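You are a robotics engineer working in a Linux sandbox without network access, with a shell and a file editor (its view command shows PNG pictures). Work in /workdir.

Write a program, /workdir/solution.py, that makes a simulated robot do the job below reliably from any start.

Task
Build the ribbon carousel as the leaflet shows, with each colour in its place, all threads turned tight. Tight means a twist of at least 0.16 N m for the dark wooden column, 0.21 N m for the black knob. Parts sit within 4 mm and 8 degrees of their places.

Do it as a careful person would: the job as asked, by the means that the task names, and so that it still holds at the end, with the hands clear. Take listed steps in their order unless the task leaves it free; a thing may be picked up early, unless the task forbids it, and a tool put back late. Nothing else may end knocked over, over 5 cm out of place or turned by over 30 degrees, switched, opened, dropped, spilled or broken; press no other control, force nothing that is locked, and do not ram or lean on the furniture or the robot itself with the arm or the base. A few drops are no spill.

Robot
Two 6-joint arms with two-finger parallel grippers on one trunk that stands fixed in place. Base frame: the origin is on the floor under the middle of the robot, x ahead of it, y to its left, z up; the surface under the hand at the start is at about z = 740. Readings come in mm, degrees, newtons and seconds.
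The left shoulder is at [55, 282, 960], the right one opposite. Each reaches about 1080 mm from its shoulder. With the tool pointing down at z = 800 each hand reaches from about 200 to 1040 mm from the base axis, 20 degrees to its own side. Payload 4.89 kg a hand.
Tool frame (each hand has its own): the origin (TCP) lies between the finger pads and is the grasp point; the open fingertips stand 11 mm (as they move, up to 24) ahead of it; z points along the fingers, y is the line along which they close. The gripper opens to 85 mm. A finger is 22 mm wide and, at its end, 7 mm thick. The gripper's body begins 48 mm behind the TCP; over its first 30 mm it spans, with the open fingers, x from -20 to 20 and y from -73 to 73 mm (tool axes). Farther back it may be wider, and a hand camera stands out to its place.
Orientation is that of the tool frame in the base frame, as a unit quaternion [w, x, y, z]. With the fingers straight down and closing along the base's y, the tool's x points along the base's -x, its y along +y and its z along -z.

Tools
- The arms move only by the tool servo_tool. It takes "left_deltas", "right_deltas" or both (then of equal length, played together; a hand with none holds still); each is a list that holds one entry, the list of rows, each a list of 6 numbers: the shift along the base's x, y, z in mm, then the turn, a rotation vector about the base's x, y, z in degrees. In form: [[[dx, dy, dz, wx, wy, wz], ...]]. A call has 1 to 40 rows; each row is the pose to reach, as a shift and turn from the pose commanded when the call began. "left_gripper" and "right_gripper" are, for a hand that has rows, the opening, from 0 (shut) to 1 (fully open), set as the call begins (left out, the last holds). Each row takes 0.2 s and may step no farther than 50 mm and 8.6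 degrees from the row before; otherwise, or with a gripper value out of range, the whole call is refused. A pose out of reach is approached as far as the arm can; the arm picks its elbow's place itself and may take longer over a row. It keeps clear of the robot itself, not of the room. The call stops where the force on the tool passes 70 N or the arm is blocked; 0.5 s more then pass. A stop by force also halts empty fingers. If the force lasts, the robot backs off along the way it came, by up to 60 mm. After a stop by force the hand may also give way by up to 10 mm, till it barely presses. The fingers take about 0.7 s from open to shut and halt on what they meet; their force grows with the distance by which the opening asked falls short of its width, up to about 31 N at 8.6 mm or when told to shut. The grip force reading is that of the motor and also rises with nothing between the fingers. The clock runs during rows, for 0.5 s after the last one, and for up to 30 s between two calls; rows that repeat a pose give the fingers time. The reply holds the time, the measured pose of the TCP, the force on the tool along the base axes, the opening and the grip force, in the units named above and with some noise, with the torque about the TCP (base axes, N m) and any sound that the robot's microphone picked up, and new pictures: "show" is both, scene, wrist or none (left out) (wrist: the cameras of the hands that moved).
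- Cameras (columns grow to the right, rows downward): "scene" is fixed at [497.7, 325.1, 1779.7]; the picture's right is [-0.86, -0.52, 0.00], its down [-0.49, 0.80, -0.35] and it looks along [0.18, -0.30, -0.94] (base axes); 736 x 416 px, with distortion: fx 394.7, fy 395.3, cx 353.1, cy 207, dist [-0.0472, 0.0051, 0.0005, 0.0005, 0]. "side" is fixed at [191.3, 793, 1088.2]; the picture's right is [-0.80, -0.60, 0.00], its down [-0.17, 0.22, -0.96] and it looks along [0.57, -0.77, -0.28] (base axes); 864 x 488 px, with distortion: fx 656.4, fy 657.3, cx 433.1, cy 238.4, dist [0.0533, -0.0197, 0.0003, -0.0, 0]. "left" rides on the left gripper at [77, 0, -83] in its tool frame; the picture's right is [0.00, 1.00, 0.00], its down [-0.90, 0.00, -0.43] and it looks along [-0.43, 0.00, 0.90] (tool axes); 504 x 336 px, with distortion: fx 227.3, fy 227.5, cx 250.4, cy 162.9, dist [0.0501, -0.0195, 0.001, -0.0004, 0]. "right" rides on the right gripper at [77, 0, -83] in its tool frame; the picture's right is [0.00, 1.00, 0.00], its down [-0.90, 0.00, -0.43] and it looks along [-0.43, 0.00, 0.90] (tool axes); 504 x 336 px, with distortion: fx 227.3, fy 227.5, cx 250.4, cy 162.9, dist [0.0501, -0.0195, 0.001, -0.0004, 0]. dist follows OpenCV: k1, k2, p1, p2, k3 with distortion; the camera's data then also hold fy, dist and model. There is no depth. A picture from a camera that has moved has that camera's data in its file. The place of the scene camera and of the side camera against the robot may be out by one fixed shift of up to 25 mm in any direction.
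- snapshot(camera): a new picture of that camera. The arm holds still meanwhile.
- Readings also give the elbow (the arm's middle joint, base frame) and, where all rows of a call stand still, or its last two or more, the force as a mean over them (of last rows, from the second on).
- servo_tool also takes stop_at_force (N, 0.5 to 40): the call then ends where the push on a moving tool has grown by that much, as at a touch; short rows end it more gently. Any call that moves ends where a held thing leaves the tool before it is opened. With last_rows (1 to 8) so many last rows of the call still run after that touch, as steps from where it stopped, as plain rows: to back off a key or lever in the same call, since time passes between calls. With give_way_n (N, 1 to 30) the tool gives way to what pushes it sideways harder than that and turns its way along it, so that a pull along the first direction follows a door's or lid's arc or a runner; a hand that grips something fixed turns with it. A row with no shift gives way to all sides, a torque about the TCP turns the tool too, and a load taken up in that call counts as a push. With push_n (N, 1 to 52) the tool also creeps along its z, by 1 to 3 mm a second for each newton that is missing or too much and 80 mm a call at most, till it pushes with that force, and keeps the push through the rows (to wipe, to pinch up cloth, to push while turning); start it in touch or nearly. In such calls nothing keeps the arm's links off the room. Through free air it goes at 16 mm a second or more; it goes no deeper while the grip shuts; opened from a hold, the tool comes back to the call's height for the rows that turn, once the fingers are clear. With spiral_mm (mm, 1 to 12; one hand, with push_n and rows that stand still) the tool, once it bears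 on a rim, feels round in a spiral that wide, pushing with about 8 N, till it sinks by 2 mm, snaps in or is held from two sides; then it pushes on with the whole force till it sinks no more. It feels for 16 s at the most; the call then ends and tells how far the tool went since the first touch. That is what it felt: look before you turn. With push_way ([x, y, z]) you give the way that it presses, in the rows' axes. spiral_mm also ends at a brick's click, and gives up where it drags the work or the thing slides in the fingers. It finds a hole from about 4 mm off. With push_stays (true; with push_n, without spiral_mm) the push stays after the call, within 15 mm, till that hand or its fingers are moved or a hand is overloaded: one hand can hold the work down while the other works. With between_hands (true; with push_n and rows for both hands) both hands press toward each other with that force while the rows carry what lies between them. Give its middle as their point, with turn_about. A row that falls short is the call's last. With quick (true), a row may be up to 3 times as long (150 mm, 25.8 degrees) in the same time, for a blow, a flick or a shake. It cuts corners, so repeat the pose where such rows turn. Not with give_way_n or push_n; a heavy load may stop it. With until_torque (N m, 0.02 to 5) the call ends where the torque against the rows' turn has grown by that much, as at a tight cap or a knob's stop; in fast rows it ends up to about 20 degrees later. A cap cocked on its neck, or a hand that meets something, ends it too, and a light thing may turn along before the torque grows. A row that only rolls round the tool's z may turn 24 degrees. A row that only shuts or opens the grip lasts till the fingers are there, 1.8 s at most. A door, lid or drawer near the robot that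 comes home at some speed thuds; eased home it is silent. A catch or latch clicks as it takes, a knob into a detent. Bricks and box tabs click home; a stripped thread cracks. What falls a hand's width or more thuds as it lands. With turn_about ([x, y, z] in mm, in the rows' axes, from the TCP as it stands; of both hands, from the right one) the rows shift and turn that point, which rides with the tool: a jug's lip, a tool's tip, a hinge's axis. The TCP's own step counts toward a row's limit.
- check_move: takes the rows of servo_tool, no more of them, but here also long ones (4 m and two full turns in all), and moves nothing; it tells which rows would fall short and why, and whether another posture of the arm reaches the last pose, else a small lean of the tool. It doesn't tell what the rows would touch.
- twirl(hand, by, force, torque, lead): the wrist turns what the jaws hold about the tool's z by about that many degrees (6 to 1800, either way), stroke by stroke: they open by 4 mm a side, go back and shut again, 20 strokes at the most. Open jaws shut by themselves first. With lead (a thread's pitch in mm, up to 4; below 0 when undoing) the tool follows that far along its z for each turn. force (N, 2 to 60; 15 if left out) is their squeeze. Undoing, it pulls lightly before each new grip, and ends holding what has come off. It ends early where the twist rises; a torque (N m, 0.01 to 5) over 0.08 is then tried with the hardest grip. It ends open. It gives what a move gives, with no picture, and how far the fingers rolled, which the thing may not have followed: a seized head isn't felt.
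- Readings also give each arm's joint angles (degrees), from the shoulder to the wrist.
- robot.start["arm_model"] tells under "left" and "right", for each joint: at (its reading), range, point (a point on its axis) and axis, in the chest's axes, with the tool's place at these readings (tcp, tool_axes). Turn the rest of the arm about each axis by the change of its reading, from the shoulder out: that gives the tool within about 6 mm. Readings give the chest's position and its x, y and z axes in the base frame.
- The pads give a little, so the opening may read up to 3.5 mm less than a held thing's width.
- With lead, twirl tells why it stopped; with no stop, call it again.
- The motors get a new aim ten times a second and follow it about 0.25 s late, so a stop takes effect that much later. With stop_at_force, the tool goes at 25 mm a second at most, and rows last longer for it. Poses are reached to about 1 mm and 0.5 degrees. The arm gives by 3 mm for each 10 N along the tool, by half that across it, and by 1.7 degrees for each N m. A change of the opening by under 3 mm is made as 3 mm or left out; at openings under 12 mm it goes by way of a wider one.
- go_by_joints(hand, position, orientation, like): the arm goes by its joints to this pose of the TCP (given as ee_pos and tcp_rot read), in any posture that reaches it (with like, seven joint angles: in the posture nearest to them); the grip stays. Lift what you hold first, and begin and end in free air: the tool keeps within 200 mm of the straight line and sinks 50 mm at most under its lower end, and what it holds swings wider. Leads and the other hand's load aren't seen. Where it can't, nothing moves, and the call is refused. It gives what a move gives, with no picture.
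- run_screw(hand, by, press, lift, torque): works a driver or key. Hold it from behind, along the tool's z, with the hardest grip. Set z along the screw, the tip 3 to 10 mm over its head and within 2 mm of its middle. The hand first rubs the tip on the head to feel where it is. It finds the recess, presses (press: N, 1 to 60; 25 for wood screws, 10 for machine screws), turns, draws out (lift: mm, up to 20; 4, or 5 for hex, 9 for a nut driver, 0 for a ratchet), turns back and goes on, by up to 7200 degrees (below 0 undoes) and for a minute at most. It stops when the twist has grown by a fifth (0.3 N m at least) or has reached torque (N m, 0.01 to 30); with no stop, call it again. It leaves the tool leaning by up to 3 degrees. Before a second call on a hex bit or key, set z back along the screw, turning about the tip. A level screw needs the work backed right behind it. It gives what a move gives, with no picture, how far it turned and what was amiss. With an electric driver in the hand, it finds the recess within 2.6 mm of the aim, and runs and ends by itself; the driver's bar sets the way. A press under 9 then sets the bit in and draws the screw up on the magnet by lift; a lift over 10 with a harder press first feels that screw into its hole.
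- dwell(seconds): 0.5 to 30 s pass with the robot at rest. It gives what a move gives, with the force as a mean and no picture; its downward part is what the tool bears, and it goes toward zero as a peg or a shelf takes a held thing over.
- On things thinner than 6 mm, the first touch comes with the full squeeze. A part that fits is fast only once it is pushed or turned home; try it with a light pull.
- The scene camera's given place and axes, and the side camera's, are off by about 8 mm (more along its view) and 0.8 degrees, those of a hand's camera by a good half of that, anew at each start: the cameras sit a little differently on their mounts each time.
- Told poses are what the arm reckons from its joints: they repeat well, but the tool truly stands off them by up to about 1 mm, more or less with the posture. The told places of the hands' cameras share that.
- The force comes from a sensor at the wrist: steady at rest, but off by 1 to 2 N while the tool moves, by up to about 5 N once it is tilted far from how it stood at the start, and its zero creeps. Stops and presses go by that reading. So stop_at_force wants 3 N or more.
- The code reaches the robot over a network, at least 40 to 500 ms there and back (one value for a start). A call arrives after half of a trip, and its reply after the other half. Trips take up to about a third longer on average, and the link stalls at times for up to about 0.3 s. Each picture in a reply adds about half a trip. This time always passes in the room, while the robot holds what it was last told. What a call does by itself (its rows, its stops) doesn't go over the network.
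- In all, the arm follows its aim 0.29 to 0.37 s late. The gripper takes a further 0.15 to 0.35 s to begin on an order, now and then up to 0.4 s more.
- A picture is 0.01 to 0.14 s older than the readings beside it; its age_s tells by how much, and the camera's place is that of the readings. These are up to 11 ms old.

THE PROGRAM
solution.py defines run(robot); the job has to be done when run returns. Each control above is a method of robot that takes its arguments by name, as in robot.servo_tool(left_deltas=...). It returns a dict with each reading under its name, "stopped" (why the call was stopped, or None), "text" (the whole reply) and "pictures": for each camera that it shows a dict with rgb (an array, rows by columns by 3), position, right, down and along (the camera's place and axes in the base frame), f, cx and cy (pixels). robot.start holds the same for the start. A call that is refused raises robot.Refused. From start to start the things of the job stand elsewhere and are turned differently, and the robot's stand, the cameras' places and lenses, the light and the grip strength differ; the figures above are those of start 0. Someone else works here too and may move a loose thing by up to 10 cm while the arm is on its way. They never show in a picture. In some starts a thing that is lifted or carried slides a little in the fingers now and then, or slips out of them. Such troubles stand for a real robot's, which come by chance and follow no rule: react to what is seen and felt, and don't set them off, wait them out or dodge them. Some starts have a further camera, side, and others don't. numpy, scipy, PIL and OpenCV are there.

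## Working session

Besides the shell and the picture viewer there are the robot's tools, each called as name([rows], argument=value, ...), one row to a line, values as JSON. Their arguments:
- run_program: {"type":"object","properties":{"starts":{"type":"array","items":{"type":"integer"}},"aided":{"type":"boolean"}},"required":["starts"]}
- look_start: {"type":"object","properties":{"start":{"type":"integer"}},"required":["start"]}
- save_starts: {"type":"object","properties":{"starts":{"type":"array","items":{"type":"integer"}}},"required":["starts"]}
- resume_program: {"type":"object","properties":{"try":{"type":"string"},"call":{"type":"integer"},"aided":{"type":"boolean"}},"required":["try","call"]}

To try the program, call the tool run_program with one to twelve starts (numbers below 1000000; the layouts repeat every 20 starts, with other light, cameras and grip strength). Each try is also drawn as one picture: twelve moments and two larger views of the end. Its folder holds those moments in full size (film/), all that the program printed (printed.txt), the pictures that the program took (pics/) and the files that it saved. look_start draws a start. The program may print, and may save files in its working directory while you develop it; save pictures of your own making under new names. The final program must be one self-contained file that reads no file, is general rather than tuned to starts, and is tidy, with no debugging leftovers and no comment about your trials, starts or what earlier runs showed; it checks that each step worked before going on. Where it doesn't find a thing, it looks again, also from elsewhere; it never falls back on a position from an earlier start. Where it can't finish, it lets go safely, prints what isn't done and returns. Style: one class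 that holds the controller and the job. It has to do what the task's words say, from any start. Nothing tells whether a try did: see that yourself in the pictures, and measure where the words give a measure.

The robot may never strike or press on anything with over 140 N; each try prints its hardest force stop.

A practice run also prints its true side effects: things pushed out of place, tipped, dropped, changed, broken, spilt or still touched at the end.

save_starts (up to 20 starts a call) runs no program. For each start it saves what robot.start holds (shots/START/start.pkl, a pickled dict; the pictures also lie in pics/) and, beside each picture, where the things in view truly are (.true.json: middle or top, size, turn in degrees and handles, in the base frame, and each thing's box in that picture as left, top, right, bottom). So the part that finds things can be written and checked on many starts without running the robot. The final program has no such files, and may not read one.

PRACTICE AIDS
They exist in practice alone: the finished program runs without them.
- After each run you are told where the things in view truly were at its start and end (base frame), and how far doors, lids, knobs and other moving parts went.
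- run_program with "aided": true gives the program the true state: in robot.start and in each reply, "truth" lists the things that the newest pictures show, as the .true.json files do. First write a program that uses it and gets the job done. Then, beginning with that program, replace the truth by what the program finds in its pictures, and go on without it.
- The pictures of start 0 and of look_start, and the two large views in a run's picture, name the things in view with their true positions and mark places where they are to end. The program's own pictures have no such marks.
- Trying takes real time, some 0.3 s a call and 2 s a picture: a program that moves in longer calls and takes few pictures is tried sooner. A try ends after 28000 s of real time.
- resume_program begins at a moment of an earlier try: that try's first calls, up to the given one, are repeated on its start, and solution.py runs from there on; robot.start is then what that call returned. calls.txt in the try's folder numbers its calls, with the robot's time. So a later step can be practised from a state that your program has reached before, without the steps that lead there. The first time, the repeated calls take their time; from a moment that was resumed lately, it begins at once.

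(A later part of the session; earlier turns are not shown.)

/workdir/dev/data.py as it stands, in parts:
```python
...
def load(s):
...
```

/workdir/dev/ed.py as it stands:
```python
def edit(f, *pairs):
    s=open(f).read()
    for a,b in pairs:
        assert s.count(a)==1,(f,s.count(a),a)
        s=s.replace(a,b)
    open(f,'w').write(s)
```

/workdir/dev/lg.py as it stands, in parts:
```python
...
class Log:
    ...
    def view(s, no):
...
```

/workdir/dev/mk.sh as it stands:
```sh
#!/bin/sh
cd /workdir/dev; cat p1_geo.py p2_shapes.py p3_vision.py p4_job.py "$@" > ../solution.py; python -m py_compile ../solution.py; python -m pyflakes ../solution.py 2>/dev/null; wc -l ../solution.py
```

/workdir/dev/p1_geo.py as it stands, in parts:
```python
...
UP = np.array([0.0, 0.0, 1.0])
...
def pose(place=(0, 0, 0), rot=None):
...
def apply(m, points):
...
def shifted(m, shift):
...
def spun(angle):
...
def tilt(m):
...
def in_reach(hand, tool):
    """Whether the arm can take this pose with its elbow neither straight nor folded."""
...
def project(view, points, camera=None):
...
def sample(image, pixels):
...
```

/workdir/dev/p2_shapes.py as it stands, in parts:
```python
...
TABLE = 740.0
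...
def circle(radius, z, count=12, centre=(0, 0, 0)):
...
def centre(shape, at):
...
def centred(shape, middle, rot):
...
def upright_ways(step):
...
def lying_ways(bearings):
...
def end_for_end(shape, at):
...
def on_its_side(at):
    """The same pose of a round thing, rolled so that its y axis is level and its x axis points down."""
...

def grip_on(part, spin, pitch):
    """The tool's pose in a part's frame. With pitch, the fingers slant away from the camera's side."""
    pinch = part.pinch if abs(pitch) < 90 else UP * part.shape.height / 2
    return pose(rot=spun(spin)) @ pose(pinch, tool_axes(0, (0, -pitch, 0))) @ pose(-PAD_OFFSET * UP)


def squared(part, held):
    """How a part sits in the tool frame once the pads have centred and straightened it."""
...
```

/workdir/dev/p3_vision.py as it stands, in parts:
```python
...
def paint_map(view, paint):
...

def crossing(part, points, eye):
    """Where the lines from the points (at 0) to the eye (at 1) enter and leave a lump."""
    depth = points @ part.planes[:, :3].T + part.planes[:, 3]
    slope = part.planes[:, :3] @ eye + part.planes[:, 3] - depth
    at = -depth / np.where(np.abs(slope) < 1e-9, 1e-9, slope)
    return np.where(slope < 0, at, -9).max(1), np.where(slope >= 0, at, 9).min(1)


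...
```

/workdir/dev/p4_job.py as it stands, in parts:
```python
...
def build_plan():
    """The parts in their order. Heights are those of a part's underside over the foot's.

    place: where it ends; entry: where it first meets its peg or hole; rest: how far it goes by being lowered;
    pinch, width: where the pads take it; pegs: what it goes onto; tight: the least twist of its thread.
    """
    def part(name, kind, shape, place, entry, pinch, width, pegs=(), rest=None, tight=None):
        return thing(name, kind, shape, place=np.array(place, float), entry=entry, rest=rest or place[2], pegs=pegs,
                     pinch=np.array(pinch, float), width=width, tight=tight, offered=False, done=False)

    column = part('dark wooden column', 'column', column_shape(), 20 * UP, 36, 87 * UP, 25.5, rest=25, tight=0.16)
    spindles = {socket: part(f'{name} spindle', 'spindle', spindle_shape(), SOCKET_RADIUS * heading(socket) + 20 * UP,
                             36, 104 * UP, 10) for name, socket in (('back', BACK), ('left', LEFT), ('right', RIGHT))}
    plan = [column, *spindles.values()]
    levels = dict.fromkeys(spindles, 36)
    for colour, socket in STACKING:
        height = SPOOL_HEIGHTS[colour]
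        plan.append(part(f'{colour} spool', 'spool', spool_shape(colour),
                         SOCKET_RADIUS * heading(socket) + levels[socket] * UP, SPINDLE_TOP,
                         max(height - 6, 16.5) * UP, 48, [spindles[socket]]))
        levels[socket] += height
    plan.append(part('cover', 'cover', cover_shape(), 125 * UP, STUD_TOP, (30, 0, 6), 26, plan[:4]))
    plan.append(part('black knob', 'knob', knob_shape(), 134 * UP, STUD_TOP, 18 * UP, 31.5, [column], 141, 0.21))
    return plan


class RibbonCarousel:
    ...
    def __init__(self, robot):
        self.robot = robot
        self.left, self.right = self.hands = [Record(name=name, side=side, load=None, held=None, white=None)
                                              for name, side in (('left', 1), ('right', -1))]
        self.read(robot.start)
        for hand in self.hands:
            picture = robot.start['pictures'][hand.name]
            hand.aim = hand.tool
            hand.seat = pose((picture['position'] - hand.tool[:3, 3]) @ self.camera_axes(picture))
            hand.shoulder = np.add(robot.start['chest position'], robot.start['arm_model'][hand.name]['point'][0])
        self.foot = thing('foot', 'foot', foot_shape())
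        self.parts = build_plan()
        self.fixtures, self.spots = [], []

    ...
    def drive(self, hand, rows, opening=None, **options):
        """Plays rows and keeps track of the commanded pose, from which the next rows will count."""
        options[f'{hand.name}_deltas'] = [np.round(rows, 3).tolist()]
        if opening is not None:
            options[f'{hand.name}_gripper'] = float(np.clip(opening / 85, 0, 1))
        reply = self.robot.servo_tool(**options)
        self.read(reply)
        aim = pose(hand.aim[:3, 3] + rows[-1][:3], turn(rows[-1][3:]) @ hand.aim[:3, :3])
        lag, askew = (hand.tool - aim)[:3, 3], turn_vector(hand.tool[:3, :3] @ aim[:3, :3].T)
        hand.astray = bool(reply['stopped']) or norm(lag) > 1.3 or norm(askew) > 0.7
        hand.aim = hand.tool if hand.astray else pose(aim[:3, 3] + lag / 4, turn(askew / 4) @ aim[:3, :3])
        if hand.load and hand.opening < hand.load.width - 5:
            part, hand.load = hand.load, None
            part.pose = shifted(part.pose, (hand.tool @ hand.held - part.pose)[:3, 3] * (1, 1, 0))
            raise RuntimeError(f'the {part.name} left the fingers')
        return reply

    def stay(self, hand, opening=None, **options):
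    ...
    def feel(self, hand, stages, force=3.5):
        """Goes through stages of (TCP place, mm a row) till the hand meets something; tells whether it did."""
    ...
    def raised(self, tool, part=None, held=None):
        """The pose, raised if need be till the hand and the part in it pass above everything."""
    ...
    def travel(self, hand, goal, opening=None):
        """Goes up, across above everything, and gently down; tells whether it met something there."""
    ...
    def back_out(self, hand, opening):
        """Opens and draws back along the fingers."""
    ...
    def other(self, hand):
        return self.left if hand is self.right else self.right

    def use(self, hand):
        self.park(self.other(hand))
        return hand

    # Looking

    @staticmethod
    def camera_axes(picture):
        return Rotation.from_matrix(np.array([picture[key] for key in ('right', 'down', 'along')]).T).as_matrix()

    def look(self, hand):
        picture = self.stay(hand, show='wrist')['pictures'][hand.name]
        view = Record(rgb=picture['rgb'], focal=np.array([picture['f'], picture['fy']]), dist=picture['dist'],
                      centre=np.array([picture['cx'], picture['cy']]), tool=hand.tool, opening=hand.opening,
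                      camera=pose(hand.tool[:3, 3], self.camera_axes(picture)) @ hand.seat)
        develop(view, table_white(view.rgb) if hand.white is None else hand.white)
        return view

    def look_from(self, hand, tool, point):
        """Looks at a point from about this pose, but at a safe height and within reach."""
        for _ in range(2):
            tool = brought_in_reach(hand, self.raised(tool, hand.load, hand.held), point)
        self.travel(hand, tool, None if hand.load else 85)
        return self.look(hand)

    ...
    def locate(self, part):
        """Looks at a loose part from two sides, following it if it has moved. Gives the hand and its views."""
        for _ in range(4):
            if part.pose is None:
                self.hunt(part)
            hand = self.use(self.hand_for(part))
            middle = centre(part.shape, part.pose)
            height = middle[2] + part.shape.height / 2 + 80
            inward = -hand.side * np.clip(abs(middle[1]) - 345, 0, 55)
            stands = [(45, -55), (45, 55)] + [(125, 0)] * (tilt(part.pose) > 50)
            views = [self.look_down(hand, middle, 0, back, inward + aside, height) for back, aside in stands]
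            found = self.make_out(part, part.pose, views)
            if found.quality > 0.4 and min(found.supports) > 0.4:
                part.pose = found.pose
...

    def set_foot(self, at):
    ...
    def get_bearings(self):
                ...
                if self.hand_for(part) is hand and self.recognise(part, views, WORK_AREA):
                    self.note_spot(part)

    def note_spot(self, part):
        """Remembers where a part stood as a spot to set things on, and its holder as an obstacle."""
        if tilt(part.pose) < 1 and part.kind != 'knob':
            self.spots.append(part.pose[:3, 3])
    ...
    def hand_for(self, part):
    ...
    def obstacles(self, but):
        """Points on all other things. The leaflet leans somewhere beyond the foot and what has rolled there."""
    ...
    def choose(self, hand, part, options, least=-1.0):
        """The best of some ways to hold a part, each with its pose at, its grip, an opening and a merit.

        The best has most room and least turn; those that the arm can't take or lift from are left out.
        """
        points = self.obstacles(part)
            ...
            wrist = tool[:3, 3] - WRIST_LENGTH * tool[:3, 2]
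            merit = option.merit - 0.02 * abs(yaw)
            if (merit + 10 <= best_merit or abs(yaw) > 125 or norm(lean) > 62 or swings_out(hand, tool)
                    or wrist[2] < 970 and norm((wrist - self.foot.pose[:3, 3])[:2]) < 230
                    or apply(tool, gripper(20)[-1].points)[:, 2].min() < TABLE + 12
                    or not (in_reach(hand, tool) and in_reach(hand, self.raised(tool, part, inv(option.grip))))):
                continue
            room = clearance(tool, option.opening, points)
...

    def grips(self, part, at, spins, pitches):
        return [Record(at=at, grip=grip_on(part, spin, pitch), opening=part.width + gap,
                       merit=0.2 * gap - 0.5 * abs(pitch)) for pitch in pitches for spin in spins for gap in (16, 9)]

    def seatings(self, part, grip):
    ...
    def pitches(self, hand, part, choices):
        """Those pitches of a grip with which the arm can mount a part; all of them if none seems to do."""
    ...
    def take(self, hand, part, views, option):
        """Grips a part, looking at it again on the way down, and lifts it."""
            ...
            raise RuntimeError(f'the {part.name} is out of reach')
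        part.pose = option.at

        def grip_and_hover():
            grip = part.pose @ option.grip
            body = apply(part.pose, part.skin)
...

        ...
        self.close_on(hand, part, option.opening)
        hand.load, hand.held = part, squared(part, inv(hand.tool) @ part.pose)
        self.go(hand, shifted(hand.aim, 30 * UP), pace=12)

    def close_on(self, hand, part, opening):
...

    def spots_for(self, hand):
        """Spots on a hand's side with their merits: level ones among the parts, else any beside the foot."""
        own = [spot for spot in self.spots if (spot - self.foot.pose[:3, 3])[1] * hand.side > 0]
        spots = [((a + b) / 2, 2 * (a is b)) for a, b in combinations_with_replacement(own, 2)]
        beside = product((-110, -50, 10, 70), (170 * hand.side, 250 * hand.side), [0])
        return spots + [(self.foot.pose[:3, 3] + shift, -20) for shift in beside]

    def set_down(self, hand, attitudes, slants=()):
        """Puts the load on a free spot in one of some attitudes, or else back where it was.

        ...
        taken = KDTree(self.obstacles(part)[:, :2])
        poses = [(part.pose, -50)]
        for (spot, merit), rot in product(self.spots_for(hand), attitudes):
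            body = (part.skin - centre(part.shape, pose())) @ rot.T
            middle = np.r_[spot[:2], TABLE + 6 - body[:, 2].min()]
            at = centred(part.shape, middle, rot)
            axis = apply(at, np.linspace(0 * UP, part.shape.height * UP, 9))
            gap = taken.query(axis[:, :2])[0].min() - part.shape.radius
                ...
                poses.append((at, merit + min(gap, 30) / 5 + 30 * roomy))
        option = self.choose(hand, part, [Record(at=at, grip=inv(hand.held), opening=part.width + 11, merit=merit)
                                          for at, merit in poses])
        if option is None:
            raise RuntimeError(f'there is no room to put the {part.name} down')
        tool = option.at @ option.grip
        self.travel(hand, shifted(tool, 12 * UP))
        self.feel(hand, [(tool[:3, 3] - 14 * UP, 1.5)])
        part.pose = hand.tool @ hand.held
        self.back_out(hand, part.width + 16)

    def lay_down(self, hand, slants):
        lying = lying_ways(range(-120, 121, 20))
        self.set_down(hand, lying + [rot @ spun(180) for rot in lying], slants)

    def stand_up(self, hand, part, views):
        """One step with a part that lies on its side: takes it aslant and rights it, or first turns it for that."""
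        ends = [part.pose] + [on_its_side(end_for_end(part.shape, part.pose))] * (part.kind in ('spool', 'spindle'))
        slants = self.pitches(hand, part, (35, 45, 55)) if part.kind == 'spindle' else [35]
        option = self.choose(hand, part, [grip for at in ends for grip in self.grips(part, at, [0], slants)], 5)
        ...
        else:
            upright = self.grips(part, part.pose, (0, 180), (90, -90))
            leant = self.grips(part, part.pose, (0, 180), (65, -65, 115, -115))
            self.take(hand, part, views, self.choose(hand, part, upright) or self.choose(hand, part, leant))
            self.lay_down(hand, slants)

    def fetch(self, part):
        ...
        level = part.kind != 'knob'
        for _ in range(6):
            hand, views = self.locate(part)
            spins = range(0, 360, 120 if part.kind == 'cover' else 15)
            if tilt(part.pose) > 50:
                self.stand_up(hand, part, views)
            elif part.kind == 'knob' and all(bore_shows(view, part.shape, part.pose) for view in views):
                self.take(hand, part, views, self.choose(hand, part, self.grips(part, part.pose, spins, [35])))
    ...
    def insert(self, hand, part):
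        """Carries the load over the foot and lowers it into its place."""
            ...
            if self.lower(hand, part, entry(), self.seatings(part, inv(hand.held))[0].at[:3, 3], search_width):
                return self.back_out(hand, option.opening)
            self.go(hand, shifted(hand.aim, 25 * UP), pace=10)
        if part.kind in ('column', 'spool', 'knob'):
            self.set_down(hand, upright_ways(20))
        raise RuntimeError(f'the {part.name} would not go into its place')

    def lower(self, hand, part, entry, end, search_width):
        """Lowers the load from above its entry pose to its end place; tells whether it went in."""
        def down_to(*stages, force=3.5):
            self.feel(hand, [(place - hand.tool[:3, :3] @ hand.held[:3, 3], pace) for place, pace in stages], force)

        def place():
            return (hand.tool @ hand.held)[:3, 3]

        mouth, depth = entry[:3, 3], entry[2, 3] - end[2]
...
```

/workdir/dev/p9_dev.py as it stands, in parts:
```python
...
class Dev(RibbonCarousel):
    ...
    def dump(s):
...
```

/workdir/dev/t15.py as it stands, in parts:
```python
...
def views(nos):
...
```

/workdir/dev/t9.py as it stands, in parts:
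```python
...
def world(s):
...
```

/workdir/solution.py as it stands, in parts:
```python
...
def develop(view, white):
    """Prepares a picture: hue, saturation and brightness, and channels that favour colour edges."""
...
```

View /workdir/view/a.png

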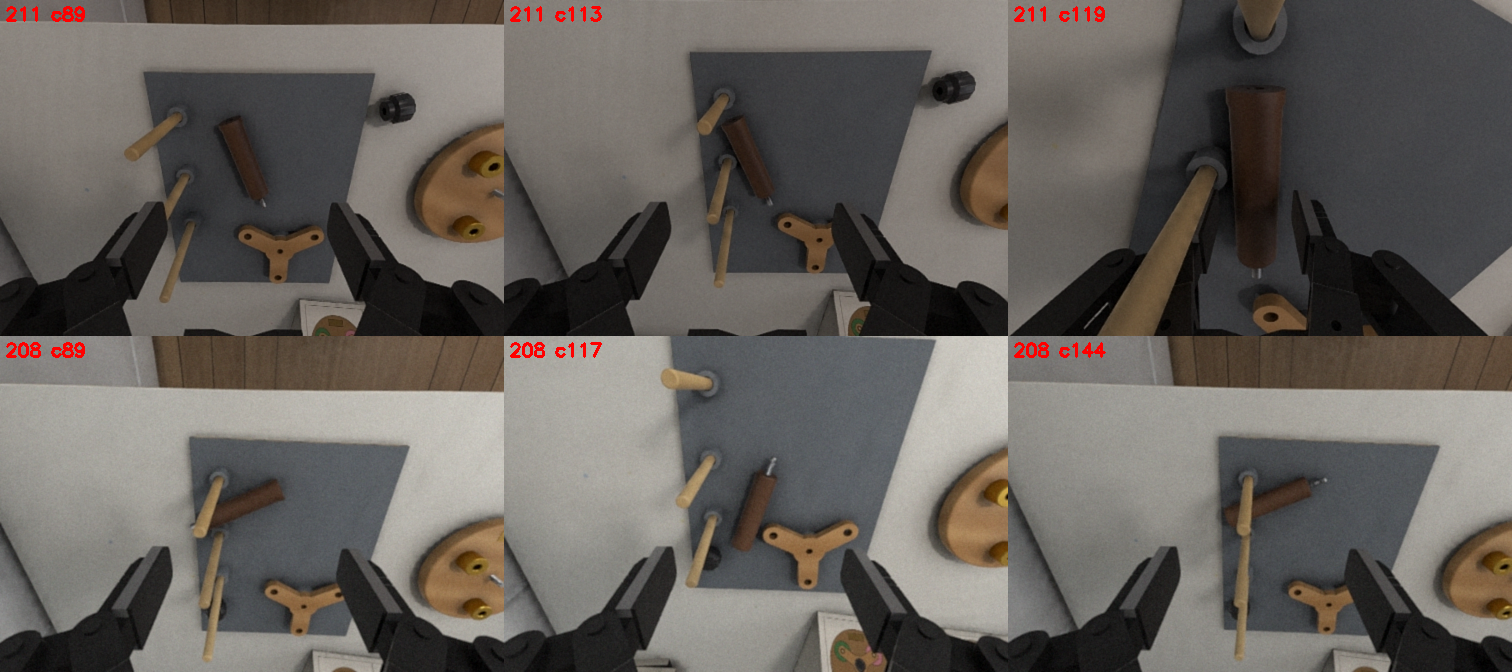

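```bash
cd /workdir/runs && for s in 206 207; do echo == $s; grep knob 019_start$s/events.txt | grep -v begin | cut -c1-150 | sed 's/black knob//g' | tail -n +3 | head -12; done; echo == 201;  grep -v begin 019_start201/events.txt | cut -c1-150 | sed 's/dark wooden column//g' | sed -n 4,20p; cd ../dev; python - <<'E'
from lg import *
ims=[]
def pick(L,call): 
    i=min(range(len(L.views)),key=lambda i:abs(L.views[i]['call']-call)); return L.views[i]['v']['rgb'], L.views[i]['call']
for run,back in (('019_start206',(24,8,1)),('019_start207',(5,2,1))):
    L=Log(run)
    for b in back:
        e=L.views[-b]; im=np.ascontiguousarray(e['v']['rgb'][:,:,::-1]); cv2.putText(im,f'{run[-3:]} c{e["call"]}',(5,20),0,0.6,(0,0,255),2); ims.append(im)
cv2.imwrite('/workdir/view/a.png',np.vstack([np.hstack(ims[:3]),np.hstack(ims[3:])]))
E
```

```text
== 206
1077 c530 : take yaw/lean -0.0 [ 0. -0.  0.] pitch 0.0 open 47.5 at [ 696.26 -355.65  745.54] tilt 0.0
1098 c540 : DROP 0.1 [ 708.91 -322.06  909.28] foot [791.67 -34.95]
1100 c541 : NOTE heard thud
1102 c542 : TROUBLE the  left the fingers
1119 c550 : take yaw/lean 0.0 [ -0. -35.   0.] pitch 35.0 open 47.5 at [ 686.89 -305.91  742.33] tilt 0.0
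1157 c564 : set_down [ 685.55 -360.41  762.09] [0.94 0.34 0.  ]
1158 c565 : NOTE right hand out of reach, approached as far as the arm can row 2 (row 2: joint 3 at its end (1 is at the shoulder); short by
1158 c565 : TROUBLE the right hand did not get where it should
1159 c566 : NOTE right hand out of reach, approached as far as the arm can row 1 (row 1: joint 3 at its end (1 is at the shoulder); short by
1159 c566 : TROUBLE the right hand did not get where it should
1160 c567 : NOTE right hand out of reach, approached as far as the arm can row 1 (row 1: joint 3 at its end (1 is at the shoulder); short by
1160 c567 : TROUBLE the right hand did not get where it should
== 207
1127 c571 : take yaw/lean 120.67 [-47.47 -28.15   0.  ] pitch 35.0 open 47.5 at [ 595.28 -337.25  762.34] tilt 90.19
1171 c588 : set_down [ 590.41 -324.24  746.29] [0. 0. 1.]
1179 c593 : take yaw/lean -0.0 [ 0. -0.  0.] pitch 0.0 open 47.5 at [ 590.95 -324.23  745.24] tilt 0.0
1199 c603 : DROP 0.21 [ 622.52 -265.7   916.91] foot [711.45 -48.87]
1200 c604 : NOTE heard thud
1203 c605 : TROUBLE the  left the fingers
1220 c615 : take yaw/lean 20.13 [ 0.25 -0.68  0.  ] pitch 90.0 open 47.5 at [ 744.32 -144.58  755.86] tilt 90.73
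1236 c622 : TROUBLE the fingers did not get round the 
1245 c629 : take yaw/lean 12.96 [ 0.09 -0.37  0.  ] pitch 90.0 open 47.5 at [ 744.78 -145.67  754.76] tilt 90.38
1261 c636 : TROUBLE the fingers did not get round the 
1272 c643 : take yaw/lean 20.49 [ 0.26 -0.7   0.  ] pitch 90.0 open 47.5 at [ 744.18 -144.5   756.13] tilt 90.75
1288 c650 : TROUBLE the fingers did not get round the 
== 201
 135 c58 : TROUBLE the  left the fingers
 151 c68 : take yaw/lean -84.65 [-2.66 -0.25  0.  ] pitch 90.0 open 41.5 at [ 737.25 -209.49  760.23] tilt 92.68
 185 c82 : set_down [ 622.83 -352.79  761.86] [0.5  0.87 0.  ]
 196 c89 : take yaw/lean -118.74 [ 2.22 -1.22  0.  ] pitch 90.0 open 41.5 at [ 622.2  -351.84  756.22] tilt 87.46
 231 c103 : set_down [ 622.59 -352.81  760.85] [0.5  0.86 0.  ]
 244 c110 : take yaw/lean -119.49 [ 2.41 -1.36  0.  ] pitch 90.0 open 41.5 at [ 623.32 -353.15  756.22] tilt 87.23
 254 c113 : TROUBLE the  has moved
 278 c126 : take yaw/lean 50.6 [-1.61  1.32  0.  ] pitch 90.0 open 41.5 at [ 732.74 -237.35  757.41] tilt 87.91
 297 c135 : TROUBLE the  left the fingers
 306 c141 : take yaw/lean 50.68 [-1.64  1.34  0.  ] pitch 90.0 open 41.5 at [ 731.95 -243.67  757.01] tilt 87.88
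 344 c156 : set_down [ 623.08 -352.68  760.42] [0.5  0.87 0.  ]
 358 c163 : take yaw/lean -119.32 [ 0.65 -0.36  0.  ] pitch 90.0 open 41.5 at [ 624.16 -352.07  758.69] tilt 89.26
 393 c177 : set_down [ 623.42 -352.57  759.8 ] [0.5  0.87 0.  ]
 406 c184 : take yaw/lean -119.62 [ 0.39 -0.22  0.  ] pitch 90.0 open 41.5 at [ 623.96 -353.36  758.33] tilt 89.55
 441 c198 : set_down [ 623.11 -352.71  759.71] [ 0.5   0.87 -0.  ]
 455 c205 : take yaw/lean -119.46 [ 0.19 -0.1   0.  ] pitch 90.0 open 41.5 at [ 624.1  -353.37  758.14] tilt 89.79
 490 c219 : set_down [ 622.71 -352.23  759.73] [ 0.5   0.87 -0.  ]
```

View /workdir/view/a.png

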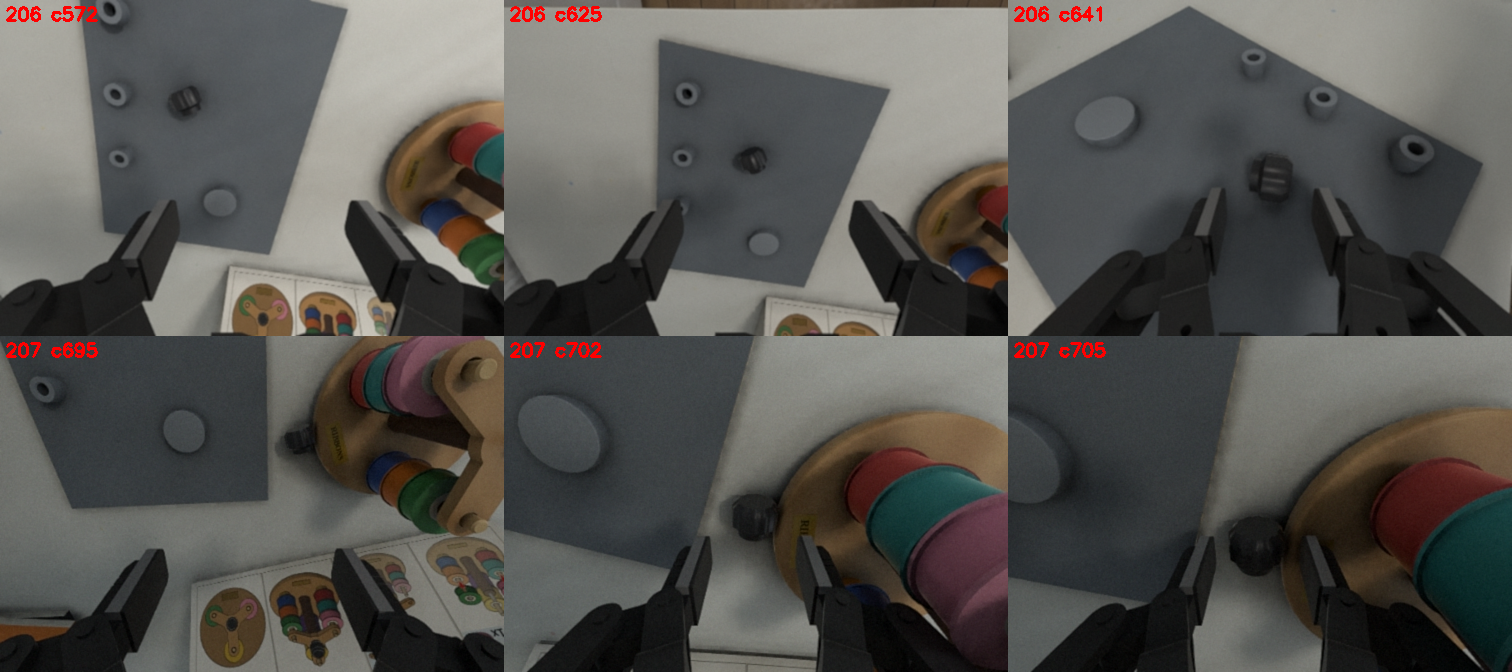

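```bash
cd /workdir/dev && cp p4_job.py p4_job.bak019 && python - <<'E'
from ed import edit
edit('p3_vision.py',
("""def crossing(part""", """def bare_places(views, places):
    \"\"\"Those places round which one of the views shows nothing but the white table.\"\"\"
    patches = places[:, None] + np.vstack([circle(radius, 0) for radius in (15, 35, 55)])
    shares = [(sample(paint_map(view, 'white') * view.free, project(view, patches))).mean(1) for view in views]
    return places[np.max(shares, 0) > 0.98]


def crossing(part"""))
edit('p2_shapes.py',
("""def grip_on(part, spin, pitch):
    \"\"\"The tool's pose in a part's frame. With pitch, the fingers slant away from the camera's side.\"\"\"
    pinch = part.pinch if abs(pitch) < 90 else UP * part.shape.height / 2
""", """def grip_on(part, spin, pitch, share=None):
    \"\"\"The tool's pose in a part's frame, at the usual pinch or at a share of its height.

    With pitch, the fingers slant away from the camera's side.
    \"\"\"
    pinch = part.pinch if share is None else UP * part.shape.height * share
"""))
edit('p4_job.py',
("tight=tight, offered=False, done=False)", "tight=tight, dead_ends=[], offered=False,\n                     done=False)"),
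("self.fixtures, self.spots = [], []", "self.fixtures, self.spots, self.bare_spots = [], [], []"),
("hand.opening < hand.load.width - 5:", "hand.opening < min(hand.load.width, 25) - 5:"),
("""                    self.note_spot(part)
""", """                    self.note_spot(part)
            xs = self.foot.pose[0, 3] + np.arange(-260, 101, 40)
            places = np.array(list(product(xs, np.arange(20, 421, 40) * hand.side, [TABLE])))
            self.bare_spots += list(bare_places(views, places))
"""),
("""        The best has most room and least turn; those that the arm can't take or lift from are left out.
""", """        The best has most room and least turn, and hasn't failed before. Those that the arm can't take, lift
        from or draw back from are left out.
"""),
("""            merit = option.merit - 0.02 * abs(yaw)
""", """            failures = sum(norm((tool - end)[:3, 3]) < 15 and norm((tool - end)[:3, :3]) < 0.5 for end in part.dead_ends)
            merit = option.merit - 0.02 * abs(yaw) - 8 * failures
"""),
("""                    or not (in_reach(hand, tool) and in_reach(hand, self.raised(tool, part, inv(option.grip))))):
""", """                    or not in_reach(hand, tool) or not in_reach(hand, self.raised(tool @ pose(-40 * UP)))
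                    or not in_reach(hand, self.raised(tool, part, inv(option.grip)))):
"""),
("""    def grips(self, part, at, spins, pitches):
        return [Record(at=at, grip=grip_on(part, spin, pitch), opening=part.width + gap,
                       merit=0.2 * gap - 0.5 * abs(pitch)) for pitch in pitches for spin in spins for gap in (16, 9)]
""", """    @staticmethod
    def grips(part, at, spins, pitches):
        return [Record(at=at, grip=grip_on(part, spin, pitch), opening=part.width + gap, merit=0.2 * gap - 0.5 * pitch)
                for pitch, spin, gap in product(pitches, spins, (16, 9))]

    @staticmethod
    def crosswise_grips(part):
        \"\"\"Grips from above on a lying part; best at its middle, with the camera toward its lower end.\"\"\"
        shares = (0.5, 0.3, 0.7) if part.shape.height > 60 else (0.5,)
        return [Record(at=part.pose, grip=grip_on(part, spin, (90 + lean) * sign, share), opening=part.width + gap,
                       merit=0.2 * gap - 0.2 * abs(lean) - 10 * abs(share - 0.5) + 1.5 * sign)
                for (spin, sign), lean, share, gap in product(((0, 1), (180, -1)), (0, -25, 25), shares, (16, 9))]
"""),
("""        part.pose = option.at

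        def grip_and_hover""", """        part.pose = option.at
        part.dead_ends.append(option.at @ option.grip)

        def grip_and_hover"""),
("""        hand.load, hand.held = part, squared(part, inv(hand.tool) @ part.pose)
""", """        hand.load, hand.held = part, squared(part, inv(hand.tool) @ part.pose)
        part.dead_ends.clear()
"""),
("""        \"\"\"Spots on a hand's side with their merits: level ones among the parts, else any beside the foot.\"\"\"
        own = [spot for spot in self.spots if (spot - self.foot.pose[:3, 3])[1] * hand.side > 0]
        spots = [((a + b) / 2, 2 * (a is b)) for a, b in combinations_with_replacement(own, 2)]
        beside = product((-110, -50, 10, 70), (170 * hand.side, 250 * hand.side), [0])
        return spots + [(self.foot.pose[:3, 3] + shift, -20) for shift in beside]
""", """        \"\"\"Level spots on a hand's side with their merits: on the bare table, or where parts have stood.\"\"\"
        own = [spot for spot in self.spots if (spot - self.foot.pose[:3, 3])[1] * hand.side > 0]
        spots = [((a + b) / 2, 2 * (a is b)) for a, b in combinations_with_replacement(own, 2)]
        return spots + [(spot, 4) for spot in self.bare_spots if spot[1] * hand.side > -150]
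"""),
("""        poses = [(part.pose, -50)]
        for (spot, merit), rot in product(self.spots_for(hand), attitudes):
            body = (part.skin - centre(part.shape, pose())) @ rot.T
            middle = np.r_[spot[:2], TABLE + 6 - body[:, 2].min()]
            at = centred(part.shape, middle, rot)
""", """        poses = [(part.pose, -50)]
        for (spot, merit), rot in product(self.spots_for(hand), attitudes):
            body = (part.skin - centre(part.shape, pose())) @ rot.T
            at = centred(part.shape, spot - UP * body[:, 2].min(), rot)
"""),
("""        option = self.choose(hand, part, [Record(at=at, grip=inv(hand.held), opening=part.width + 11, merit=merit)
                                          for at, merit in poses])
""", """        options = [Record(at=at, grip=inv(hand.held), opening=part.width + 16, merit=merit) for at, merit in poses]
        option = self.choose(hand, part, options, 6) or self.choose(hand, part, options[:1])
"""),
("""        self.travel(hand, shifted(tool, 12 * UP))
        self.feel(hand, [(tool[:3, 3] - 14 * UP, 1.5)])
""", """        if self.travel(hand, shifted(tool, 14 * UP)) or not self.feel(hand, [(tool[:3, 3] - 16 * UP, 1.5)]):
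            part.dead_ends += [tool] * 3
            raise RuntimeError(f'the {part.name} did not come to rest where it should')
"""),
("""        self.back_out(hand, part.width + 16)

    def lay_down""", """        self.back_out(hand, option.opening)

    def move_clear(self, hand, part):
        \"\"\"Grips a small part however it lies and puts it where it shows better and has room.\"\"\"
        part.dead_ends.clear()
        part.pose = centred(part.shape, centre(part.shape, part.pose), np.eye(3))
        option = self.choose(hand, part, self.grips(part, part.pose, range(0, 360, 15), [0]))
        if option is None or self.travel(hand, option.at @ option.grip, option.opening):
            raise RuntimeError(f'the fingers did not get round the {part.name}')
        self.stay(hand, 0)
        hand.load, hand.held = part, inv(option.grip)
        self.set_down(hand, upright_ways(20))

    def lay_down"""),
("""            upright = self.grips(part, part.pose, (0, 180), (90, -90))
            leant = self.grips(part, part.pose, (0, 180), (65, -65, 115, -115))
            self.take(hand, part, views, self.choose(hand, part, upright) or self.choose(hand, part, leant))
""", """            grips = self.crosswise_grips(part)
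            self.take(hand, part, views, self.choose(hand, part, grips, 1) or self.choose(hand, part, grips))
"""),
("""            if tilt(part.pose) > 50:
                self.stand_up(hand, part, views)
""", """            if part.kind == 'knob' and len(part.dead_ends) > 1:
                self.move_clear(hand, part)
            elif tilt(part.pose) > 50:
                self.stand_up(hand, part, views)
"""),
("        for _ in range(6):\n            hand, views = self.locate(part)", "        for _ in range(7):\n            hand, views = self.locate(part)"),
)
E
./mk.sh p9_dev.py; awk 'length > 120 {print FILENAME": "FNR": "length}' p1_geo.py p2_shapes.py p3_vision.py p4_job.py; python t9.py | awk 'NF>2'; cat t12.py | head -30
```

```text
1407 ../solution.py
p4_job.py: 399: 121
0 1.9s back sp p12 r10/10 y-1; cover p0 r9/4 y-1
6 2.2s blue sp p12 r10/10 y-16; orange  p12 r10/10 y-16; green s p12 r10/10 y-1
8 1.8s dark wo p12 r10/10 y-3; back sp p24 r10/10 y-3; left sp p12 r10/10 y-3
16 2.4s left sp p12 r10/10 y10; purple  p12 r10/10 y-50
from t9 import *
import solution as S
class Stop(Exception): pass
def plan_down(c,h,p,grip,att,slant=()):
    h.load,h.held=p,inv(grip); got=[]
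    def travel(hand,goal,opening=None): got.append(goal); raise Stop
    c.travel=travel
    try: c.set_down(h,att,slant)
    except Stop: t=shifted(got[0],-12*UP); h.load=None; return t@inv(grip),t
    except RuntimeError: h.load=None; return None,None
def d(h,t): return 'none' if t is None else '(%.0f,%.0f) y%.0f l%.0f f%.0f'%(*t[:2,3],yaw_and_lean(t[:3,:3])[0],norm(yaw_and_lean(t[:3,:3])[1]),forearm_end(h,t)[1]+h.shoulder[1])
for s in range(20 * (__name__ == '__main__')):
    c=world(s); t0=time.time(); k=c.parts[-1]; h=c.right; out=[]
    for p in c.parts[:-2]: p.mounted=pose(p.place)
    c.set_foot(c.foot.pose); cv=c.parts[-2]
    out.append('cover '+d(h,plan_down(c,h,cv,grip_on(cv,0,0),upright_ways(20))[1]))
    cv.mounted=pose(cv.place); c.set_foot(c.foot.pose)
    out.append('up '+d(h,plan_down(c,h,k,grip_on(k,0,0),upright_ways(20))[1]))
    out.append('slant '+d(h,plan_down(c,h,k,grip_on(k,0,35),upright_ways(20))[1]))
    m=centre(k.shape,k.pose); bad=[]
    for b in range(0,360,45):
        k.pose=centred(k.shape,m+3*UP,lying_ways([b])[0])
        n=0
        while n<4 and not c.choose(h,k,c.grips(k,k.pose,[0],[35]),5):
            o=c.choose(h,k,c.grips(k,k.pose,(0,180),(90,-90)))
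            ly=lying_ways(range(-120,121,20)); at,t=plan_down(c,h,k,o.grip,ly+[r@spun(180) for r in ly],[35]); k.pose=on_its_side(at); n+=1
        bad.append(str(n))
    print(s,out[0],' '.join(bad),'%.0fs'%(time.time()-t0))
```

```bash
cd /workdir/dev && python - <<'E'
from ed import edit
edit('p4_job.py',
("""        option = self.choose(hand, part, options, 6) or self.choose(hand, part, options[:1])
        if option is None:
            raise RuntimeError(f'there is no room to put the {part.name} down')
        tool = option.at @ option.grip
        if self.travel(hand, shifted(tool, 14 * UP)) or not self.feel(hand, [(tool[:3, 3] - 16 * UP, 1.5)]):
            part.dead_ends += [tool] * 3
            raise RuntimeError(f'the {part.name} did not come to rest where it should')
        part.pose = hand.tool @ hand.held
        self.back_out(hand, option.opening)
""", """        for _ in range(4):
            option = self.choose(hand, part, options, 6) or self.choose(hand, part, options[:1])
            if option is None:
                break
            tool = option.at @ option.grip
            if not self.travel(hand, shifted(tool, 14 * UP)) and self.feel(hand, [(tool[:3, 3] - 16 * UP, 1.5)]):
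                part.pose = hand.tool @ hand.held
                return self.back_out(hand, option.opening)
            options[1:] = [other for other in options[1:] if norm((other.at @ other.grip - tool)[:3, 3]) > 80]
        raise RuntimeError(f'there is no room to put the {part.name} down')
"""),
("""            failures = sum(norm((tool - end)[:3, 3]) < 15 and norm((tool - end)[:3, :3]) < 0.5 for end in part.dead_ends)
""", """            failures = sum(norm((tool - m)[:3, 3]) < 15 and norm((tool - m)[:3, :3]) < 0.5 for m in part.dead_ends)
"""))
E
./mk.sh p9_dev.py; cat > t17.py <<'E'
from lg import Log, table_white
import sys, glob, pickle, time; sys.path.insert(0, '/workdir')
from solution import *
from t9 import world
runs = {}
for d in sorted(glob.glob('/workdir/runs/01[4-9]_start*')):
    n = int(d.split('start')[1])
    if n != 151: runs[n % 20] = d.split('/')[-1]
def bare(s):
    L = Log(runs[s]); c = world(s); out = []
    for h in c.hands:
        ids = [i for i, e in enumerate(L.views) if e['hand'] == h.name][:3]
        V = [L.view(i) for i in ids]
        last = [e for e in L.views if e['hand'] == h.name][-1]
        for v, i in zip(V, ids): v.camera = v.camera @ inv(L.views[i]['seat']) @ last['seat']; develop(v, last['white'])
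        xs = c.foot.pose[0, 3] + np.arange(-260, 101, 40)
        places = np.array(list(product(xs, np.arange(20, 421, 40) * h.side, [TABLE])))
        out += list(bare_places(V, places))
    c.bare_spots = out; return c, L
if __name__ == '__main__':
    B = {}; ims = []
    for s in range(20):
        c, L = bare(s); B[s] = c.bare_spots; b = np.array(c.bare_spots).reshape(-1, 3)
        print(s, (b[:, 1] > 0).sum(), (b[:, 1] < 0).sum(), end=' | ')
        if s in (0, 3, 6, 9, 11, 13):
            v = L.view(3); im = np.ascontiguousarray(v.rgb[:, :, ::-1])
            for p in project(v, b): cv2.circle(im, tuple(int(x) for x in p), 3, (0, 0, 255), -1)
            ims.append(im)
    pickle.dump(B, open('bare.pkl', 'wb'))
    cv2.imwrite('/workdir/view/a.png', np.vstack([np.hstack(ims[:3]), np.hstack(ims[3:])]))
E
python t17.py
```

```text
1408 ../solution.py
0 4 13 | 1 10 4 | 2 16 13 | 3 2 12 | 4 10 13 | 5 8 14 | 6 15 19 | 7 17 15 | 8 11 19 | 9 3 10 | 10 20 13 | 11 10 11 | 12 10 7 | 13 2 15 | 14 6 13 | 15 2 15 | 16 6 11 | 17 1 3 | 18 14 16 | 19 9 10 | 
```

View /workdir/view/a.png

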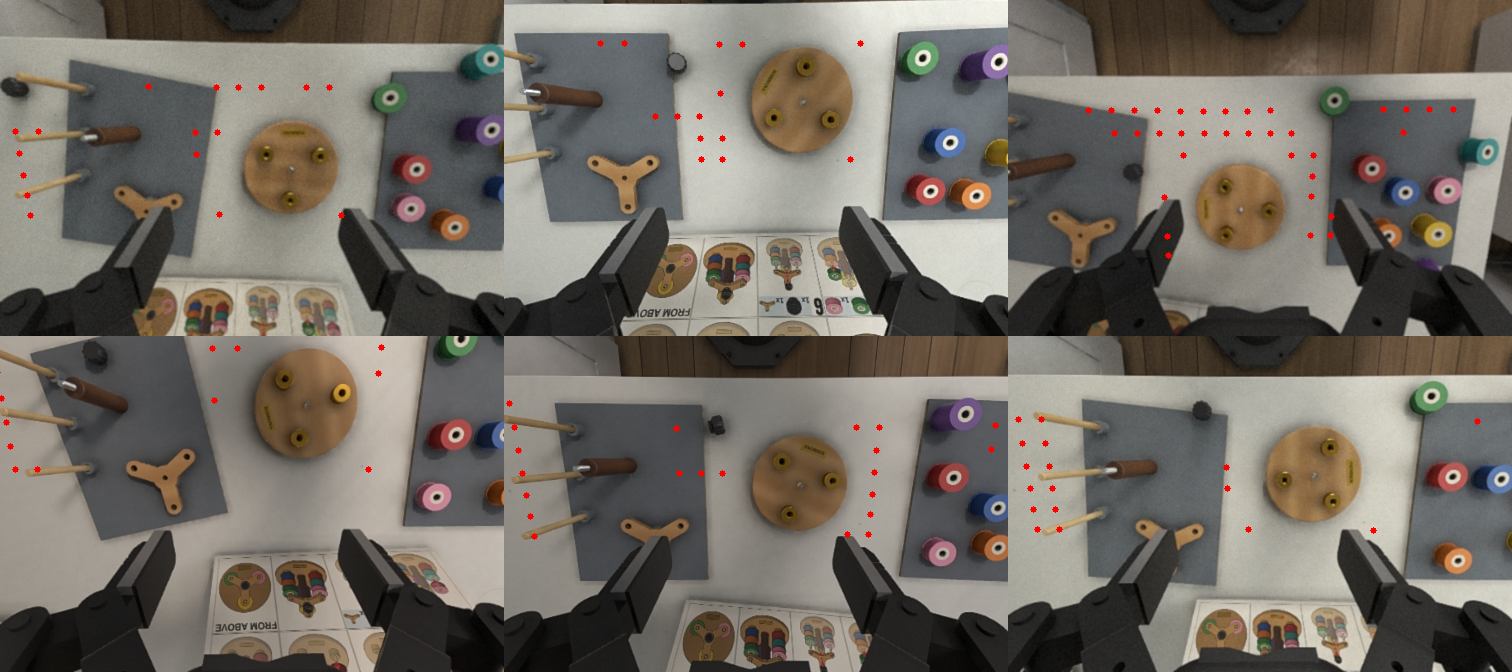

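```bash
cd /workdir/dev && python - <<'E'
from ed import edit
edit('p3_vision.py',
("""    patches = places[:, None] + np.vstack([circle(radius, 0) for radius in (15, 35, 55)])
    shares = [(sample(paint_map(view, 'white') * view.free, project(view, patches))).mean(1) for view in views]
    return places[np.max(shares, 0) > 0.98]
""", """    patches = places[:, None] + np.vstack([circle(radius, 0, 16) for radius in (10, 25, 42)])
    bare = np.zeros(len(places), bool)
    for view in views:
        white = view.hsv[2] * view.free * (view.hsv[1] < 0.2)
        patch = sample(white, project(view, patches))
        bare |= patch.min(1) > 0.8 * np.maximum(patch.max(1), np.percentile(white, 90))
    return places[bare]
"""))
edit('p4_job.py',("np.arange(-260, 101, 40)","np.arange(-250, 101, 25)"),("np.arange(20, 421, 40)","np.arange(10, 421, 25)"))
edit('t17.py',("np.arange(-260, 101, 40)","np.arange(-250, 101, 25)"),("np.arange(20, 421, 40)","np.arange(10, 421, 25)"),("in p), 3,","in p), 2,"),("np.vstack([np.hstack(ims[:3]), np.hstack(ims[3:])])","np.vstack([np.hstack([i[:250] for i in ims[:3]]), np.hstack([i[:250] for i in ims[3:]])])"))
E
./mk.sh p9_dev.py; python t17.py
```

```text
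1412 ../solution.py
0 17 13 | 1 24 8 | 2 27 10 | 3 2 18 | 4 20 0 | 5 19 24 | 6 16 37 | 7 52 26 | 8 33 27 | 9 14 18 | 10 60 26 | 11 22 11 | 12 34 13 | 13 11 25 | 14 8 18 | 15 13 24 | 16 27 15 | 17 1 10 | 18 33 22 | 19 26 17 | 
```

View /workdir/view/a.png

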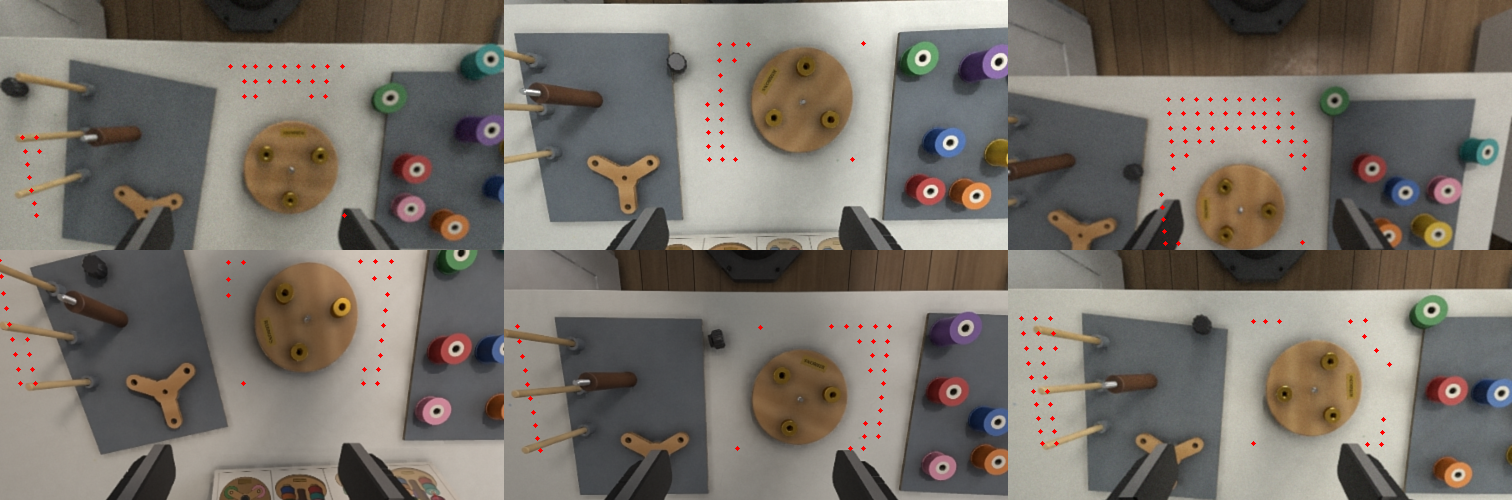

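```bash
cd /workdir/dev && python - <<'E'
from ed import edit
edit('p3_vision.py',
("""    \"\"\"Those places round which one of the views shows nothing but the white table.\"\"\"
    patches = places[:, None] + np.vstack([circle(radius, 0, 16) for radius in (10, 25, 42)])
""","""    \"\"\"Those places round which one of the views shows only white table, with a margin toward its near edge.\"\"\"
    patches = places[:, None] + np.vstack([circle(radius, 0, 16) for radius in (10, 25, 42)] + [(-65, 0, 0)])
"""))
edit('p4_job.py',
("    def spots_for(self, hand):\n", "    def spots_for(self, hand, bare_merit):\n"),
("[(spot, 4) for spot in self.bare_spots", "[(spot, bare_merit) for spot in self.bare_spots"),
("def set_down(self, hand, attitudes, slants=()):", "def set_down(self, hand, attitudes, slants=(), bare_merit=-1):"),
("product(self.spots_for(hand), attitudes)", "product(self.spots_for(hand, bare_merit), attitudes)"),
("""        hand.load, hand.held = part, inv(option.grip)
        self.set_down(hand, upright_ways(20))""", """        hand.load, hand.held = part, inv(option.grip)
        self.set_down(hand, upright_ways(20), bare_merit=10)"""),
("[rot @ spun(180) for rot in lying], slants)", "[rot @ spun(180) for rot in lying], slants, 6)"),
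)
E
./mk.sh p9_dev.py; python t17.py >/dev/null; cat > t18.py <<'E'
from t9 import *
B = pickle.load(open('bare.pkl', 'rb'))
class Stop(Exception): pass
def plan_down(c, h, p, grip, f):
    h.load, h.held = p, inv(grip); got = []
    def travel(hand, goal, opening=None): got.append(goal); raise Stop
    c.travel = travel
    try: f()
    except Stop: t = shifted(got[0], -14 * UP); h.load = None; return t @ inv(grip)
    except RuntimeError: h.load = None
rng = np.random.default_rng(0); idx = int(sys.argv[1]); tot = []
for s in range(20):
    c = world(s); c.bare_spots = B[s]; p = c.parts[idx]; t0 = time.time(); out = []
    for q in c.parts[:idx]: q.mounted = pose(q.place); q.offered = True
    c.set_foot(c.foot.pose); m0 = centre(p.shape, p.pose)
    for trial in range(3):
        pts = c.obstacles(p)
        while True:
            m = m0 + (c.foot.pose[:3, 3] - m0) * rng.uniform(0, .5) + rng.normal(size=3) * 50; m[2] = 746 + p.shape.radius
            at = centred(p.shape, m, lying_ways([rng.uniform(-180, 180)])[0])
            if KDTree(pts[:, :2]).query(apply(at, p.skin)[:, :2])[0].min() > 3 and norm((m - c.foot.pose[:3, 3])[:2]) > 90: break
        p.pose = at; n = 0; r = ''
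        while n < 4:
            h = c.hand_for(p)
            ends = [p.pose] + [on_its_side(end_for_end(p.shape, p.pose))] * (p.kind in ('spool', 'spindle'))
            sl = c.pitches(h, p, (35, 45, 55)) if p.kind == 'spindle' else [35]
            o = c.choose(h, p, [g for a in ends for g in c.grips(p, a, [0], sl)], 5)
            if o:
                if p.kind != 'spindle':
                    old = p.pose = o.at; a = plan_down(c, h, p, o.grip, lambda: c.set_down(h, upright_ways(20)))
                    if a is None or tilt(a) > 5: r = 'U'
                break
            g = c.crosswise_grips(p); o = c.choose(h, p, g, 1)
            if not o: r = 'G'; break
            a = plan_down(c, h, p, o.grip, lambda: c.lay_down(h, sl)); n += 1
            if a is None: r = 'D'; break
            p.pose = on_its_side(a)
        out.append(f'{n}{r}'); tot.append(n < 4 and not r)
    print(s, ' '.join(out), '%.0fs' % (time.time() - t0), end=' | ', flush=True)
print('\n', p.name, np.mean(tot))
E
(timeout 550 python t18.py 0 > o0.txt 2>&1 &  timeout 550 python t18.py 13 > o13.txt 2>&1; wait); cat o0.txt o13.txt
```

```text
1412 ../solution.py
0 1 1 1 4s | 1 1 1 1 3s | 2 1 1 1 3s | 3 1 1 1 3s | 4 4 4 4 3s | 5 1 1 1 5s | 6 1 1 1 7s | 7 1 1 1 10s | 8 1 1 1 6s | 9 1 1 0 3s | 10 0 1 1 8s | 11 0 2 1 3s | 12 2 1 1 3s | 13 1 1 1 4s | 14 1 2 1 5s | 15 1 1 1 4s | 16 1 1 1 4s | 17 1 1 0 1s | 18 1 1 1 6s | 19 1 1 1 4s | 
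 dark wooden column 0.95
0 1 1 1 4s | 1 0 1 1 3s | 2 1 1 1 5s | 3 0 1 0 2s | 4 1 1 1 2s | 5 1 1 0 4s | 6 1 1 1 8s | 7 1 0 1 9s | 8 1 1 1 7s | 9 1 0 0 2s | 10 1 1 1 12s | 11 0 1 0 1s | 12 1 1 1 3s | 13 0 1 1 3s | 14 1 1 1 4s | 15 1 1 1 5s | 16 1 1 1 7s | 17 1 1 0 2s | 18 1 0 0 3s | 19 0 1 1 4s | 
 black knob 1.0
```

```bash
cd /workdir/dev && python - <<'E'
from ed import edit
edit('p4_job.py',("self.pitches(hand, part, (35, 45, 55)) if part.kind == 'spindle' else [35]","self.pitches(hand, part, (35, 45, 55)) if part.shape.height > 60 else [35]"))
edit('t18.py',("if p.kind == 'spindle' else [35]","if p.shape.height > 60 else [35]"))
E
./mk.sh p9_dev.py; (timeout 570 python t18.py 0 > o0.txt 2>&1 &  (timeout 280 python t18.py 2 > o2.txt 2>&1; timeout 280 python t18.py 5 > o5.txt 2>&1); wait); cat o0.txt o2.txt o5.txt | sed 's/ [0-9]*s |/ |/g'
```

```text
1412 ../solution.py
0 1 1 1 | 1 1 1 1 | 2 0 1 0 | 3 1 0 1 | 4 1 0 1 | 5 1 1 1 | 6 1 1 1 | 7 0 1 0 | 8 0 0 1 | 9 1 1 0 | 10 0 1 1 | 11 0 1 1 | 12 1 1 1 | 13 1 1 1 | 14 1 1 0 | 15 1 0 1 | 16 1 1 1 | 17 0 1 0 | 18 1 1 1 | 19 0 1 1 | 
 dark wooden column 1.0
0 0 1 1 | 1 1 1 1 | 2 0 1 1 | 3 0 1 1 | 4 1 1 1 | 5 1 1 1 | 6 0 1 1 | 7 1 1 0 | 8 0 1 1 | 9 1 1 1 | 10 1 0 0 | 11 1 1 0 | 12 1 1 1 | 13 1 1 0 | 14 1 0 0 | 15 1 1 1 | 16 1 1 1 | 17 1 0 1 | 18 1 1 1 | 19 1 0 1 | 
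 left spindle 1.0
0 1 0G 1 | 1 0 1 1 | 2 1 1 1 | 3 1 1 1 | 4 0 0 1 | 5 0 1 1 | 6 1 1 0 | 7 1 0 1 | 8 1 1 1 | 9 1 1 1 | 10 1 0G 1 | 11 0 1 1 | 12 0 1 1 | 13 1 0 1 | 14 1 0 1 | 15 1 1 1 | 16 0 1 1 | 17 0 1 1 | 18 1 0G 1 | 19 1 1 0 | 
 red spool 0.95
```

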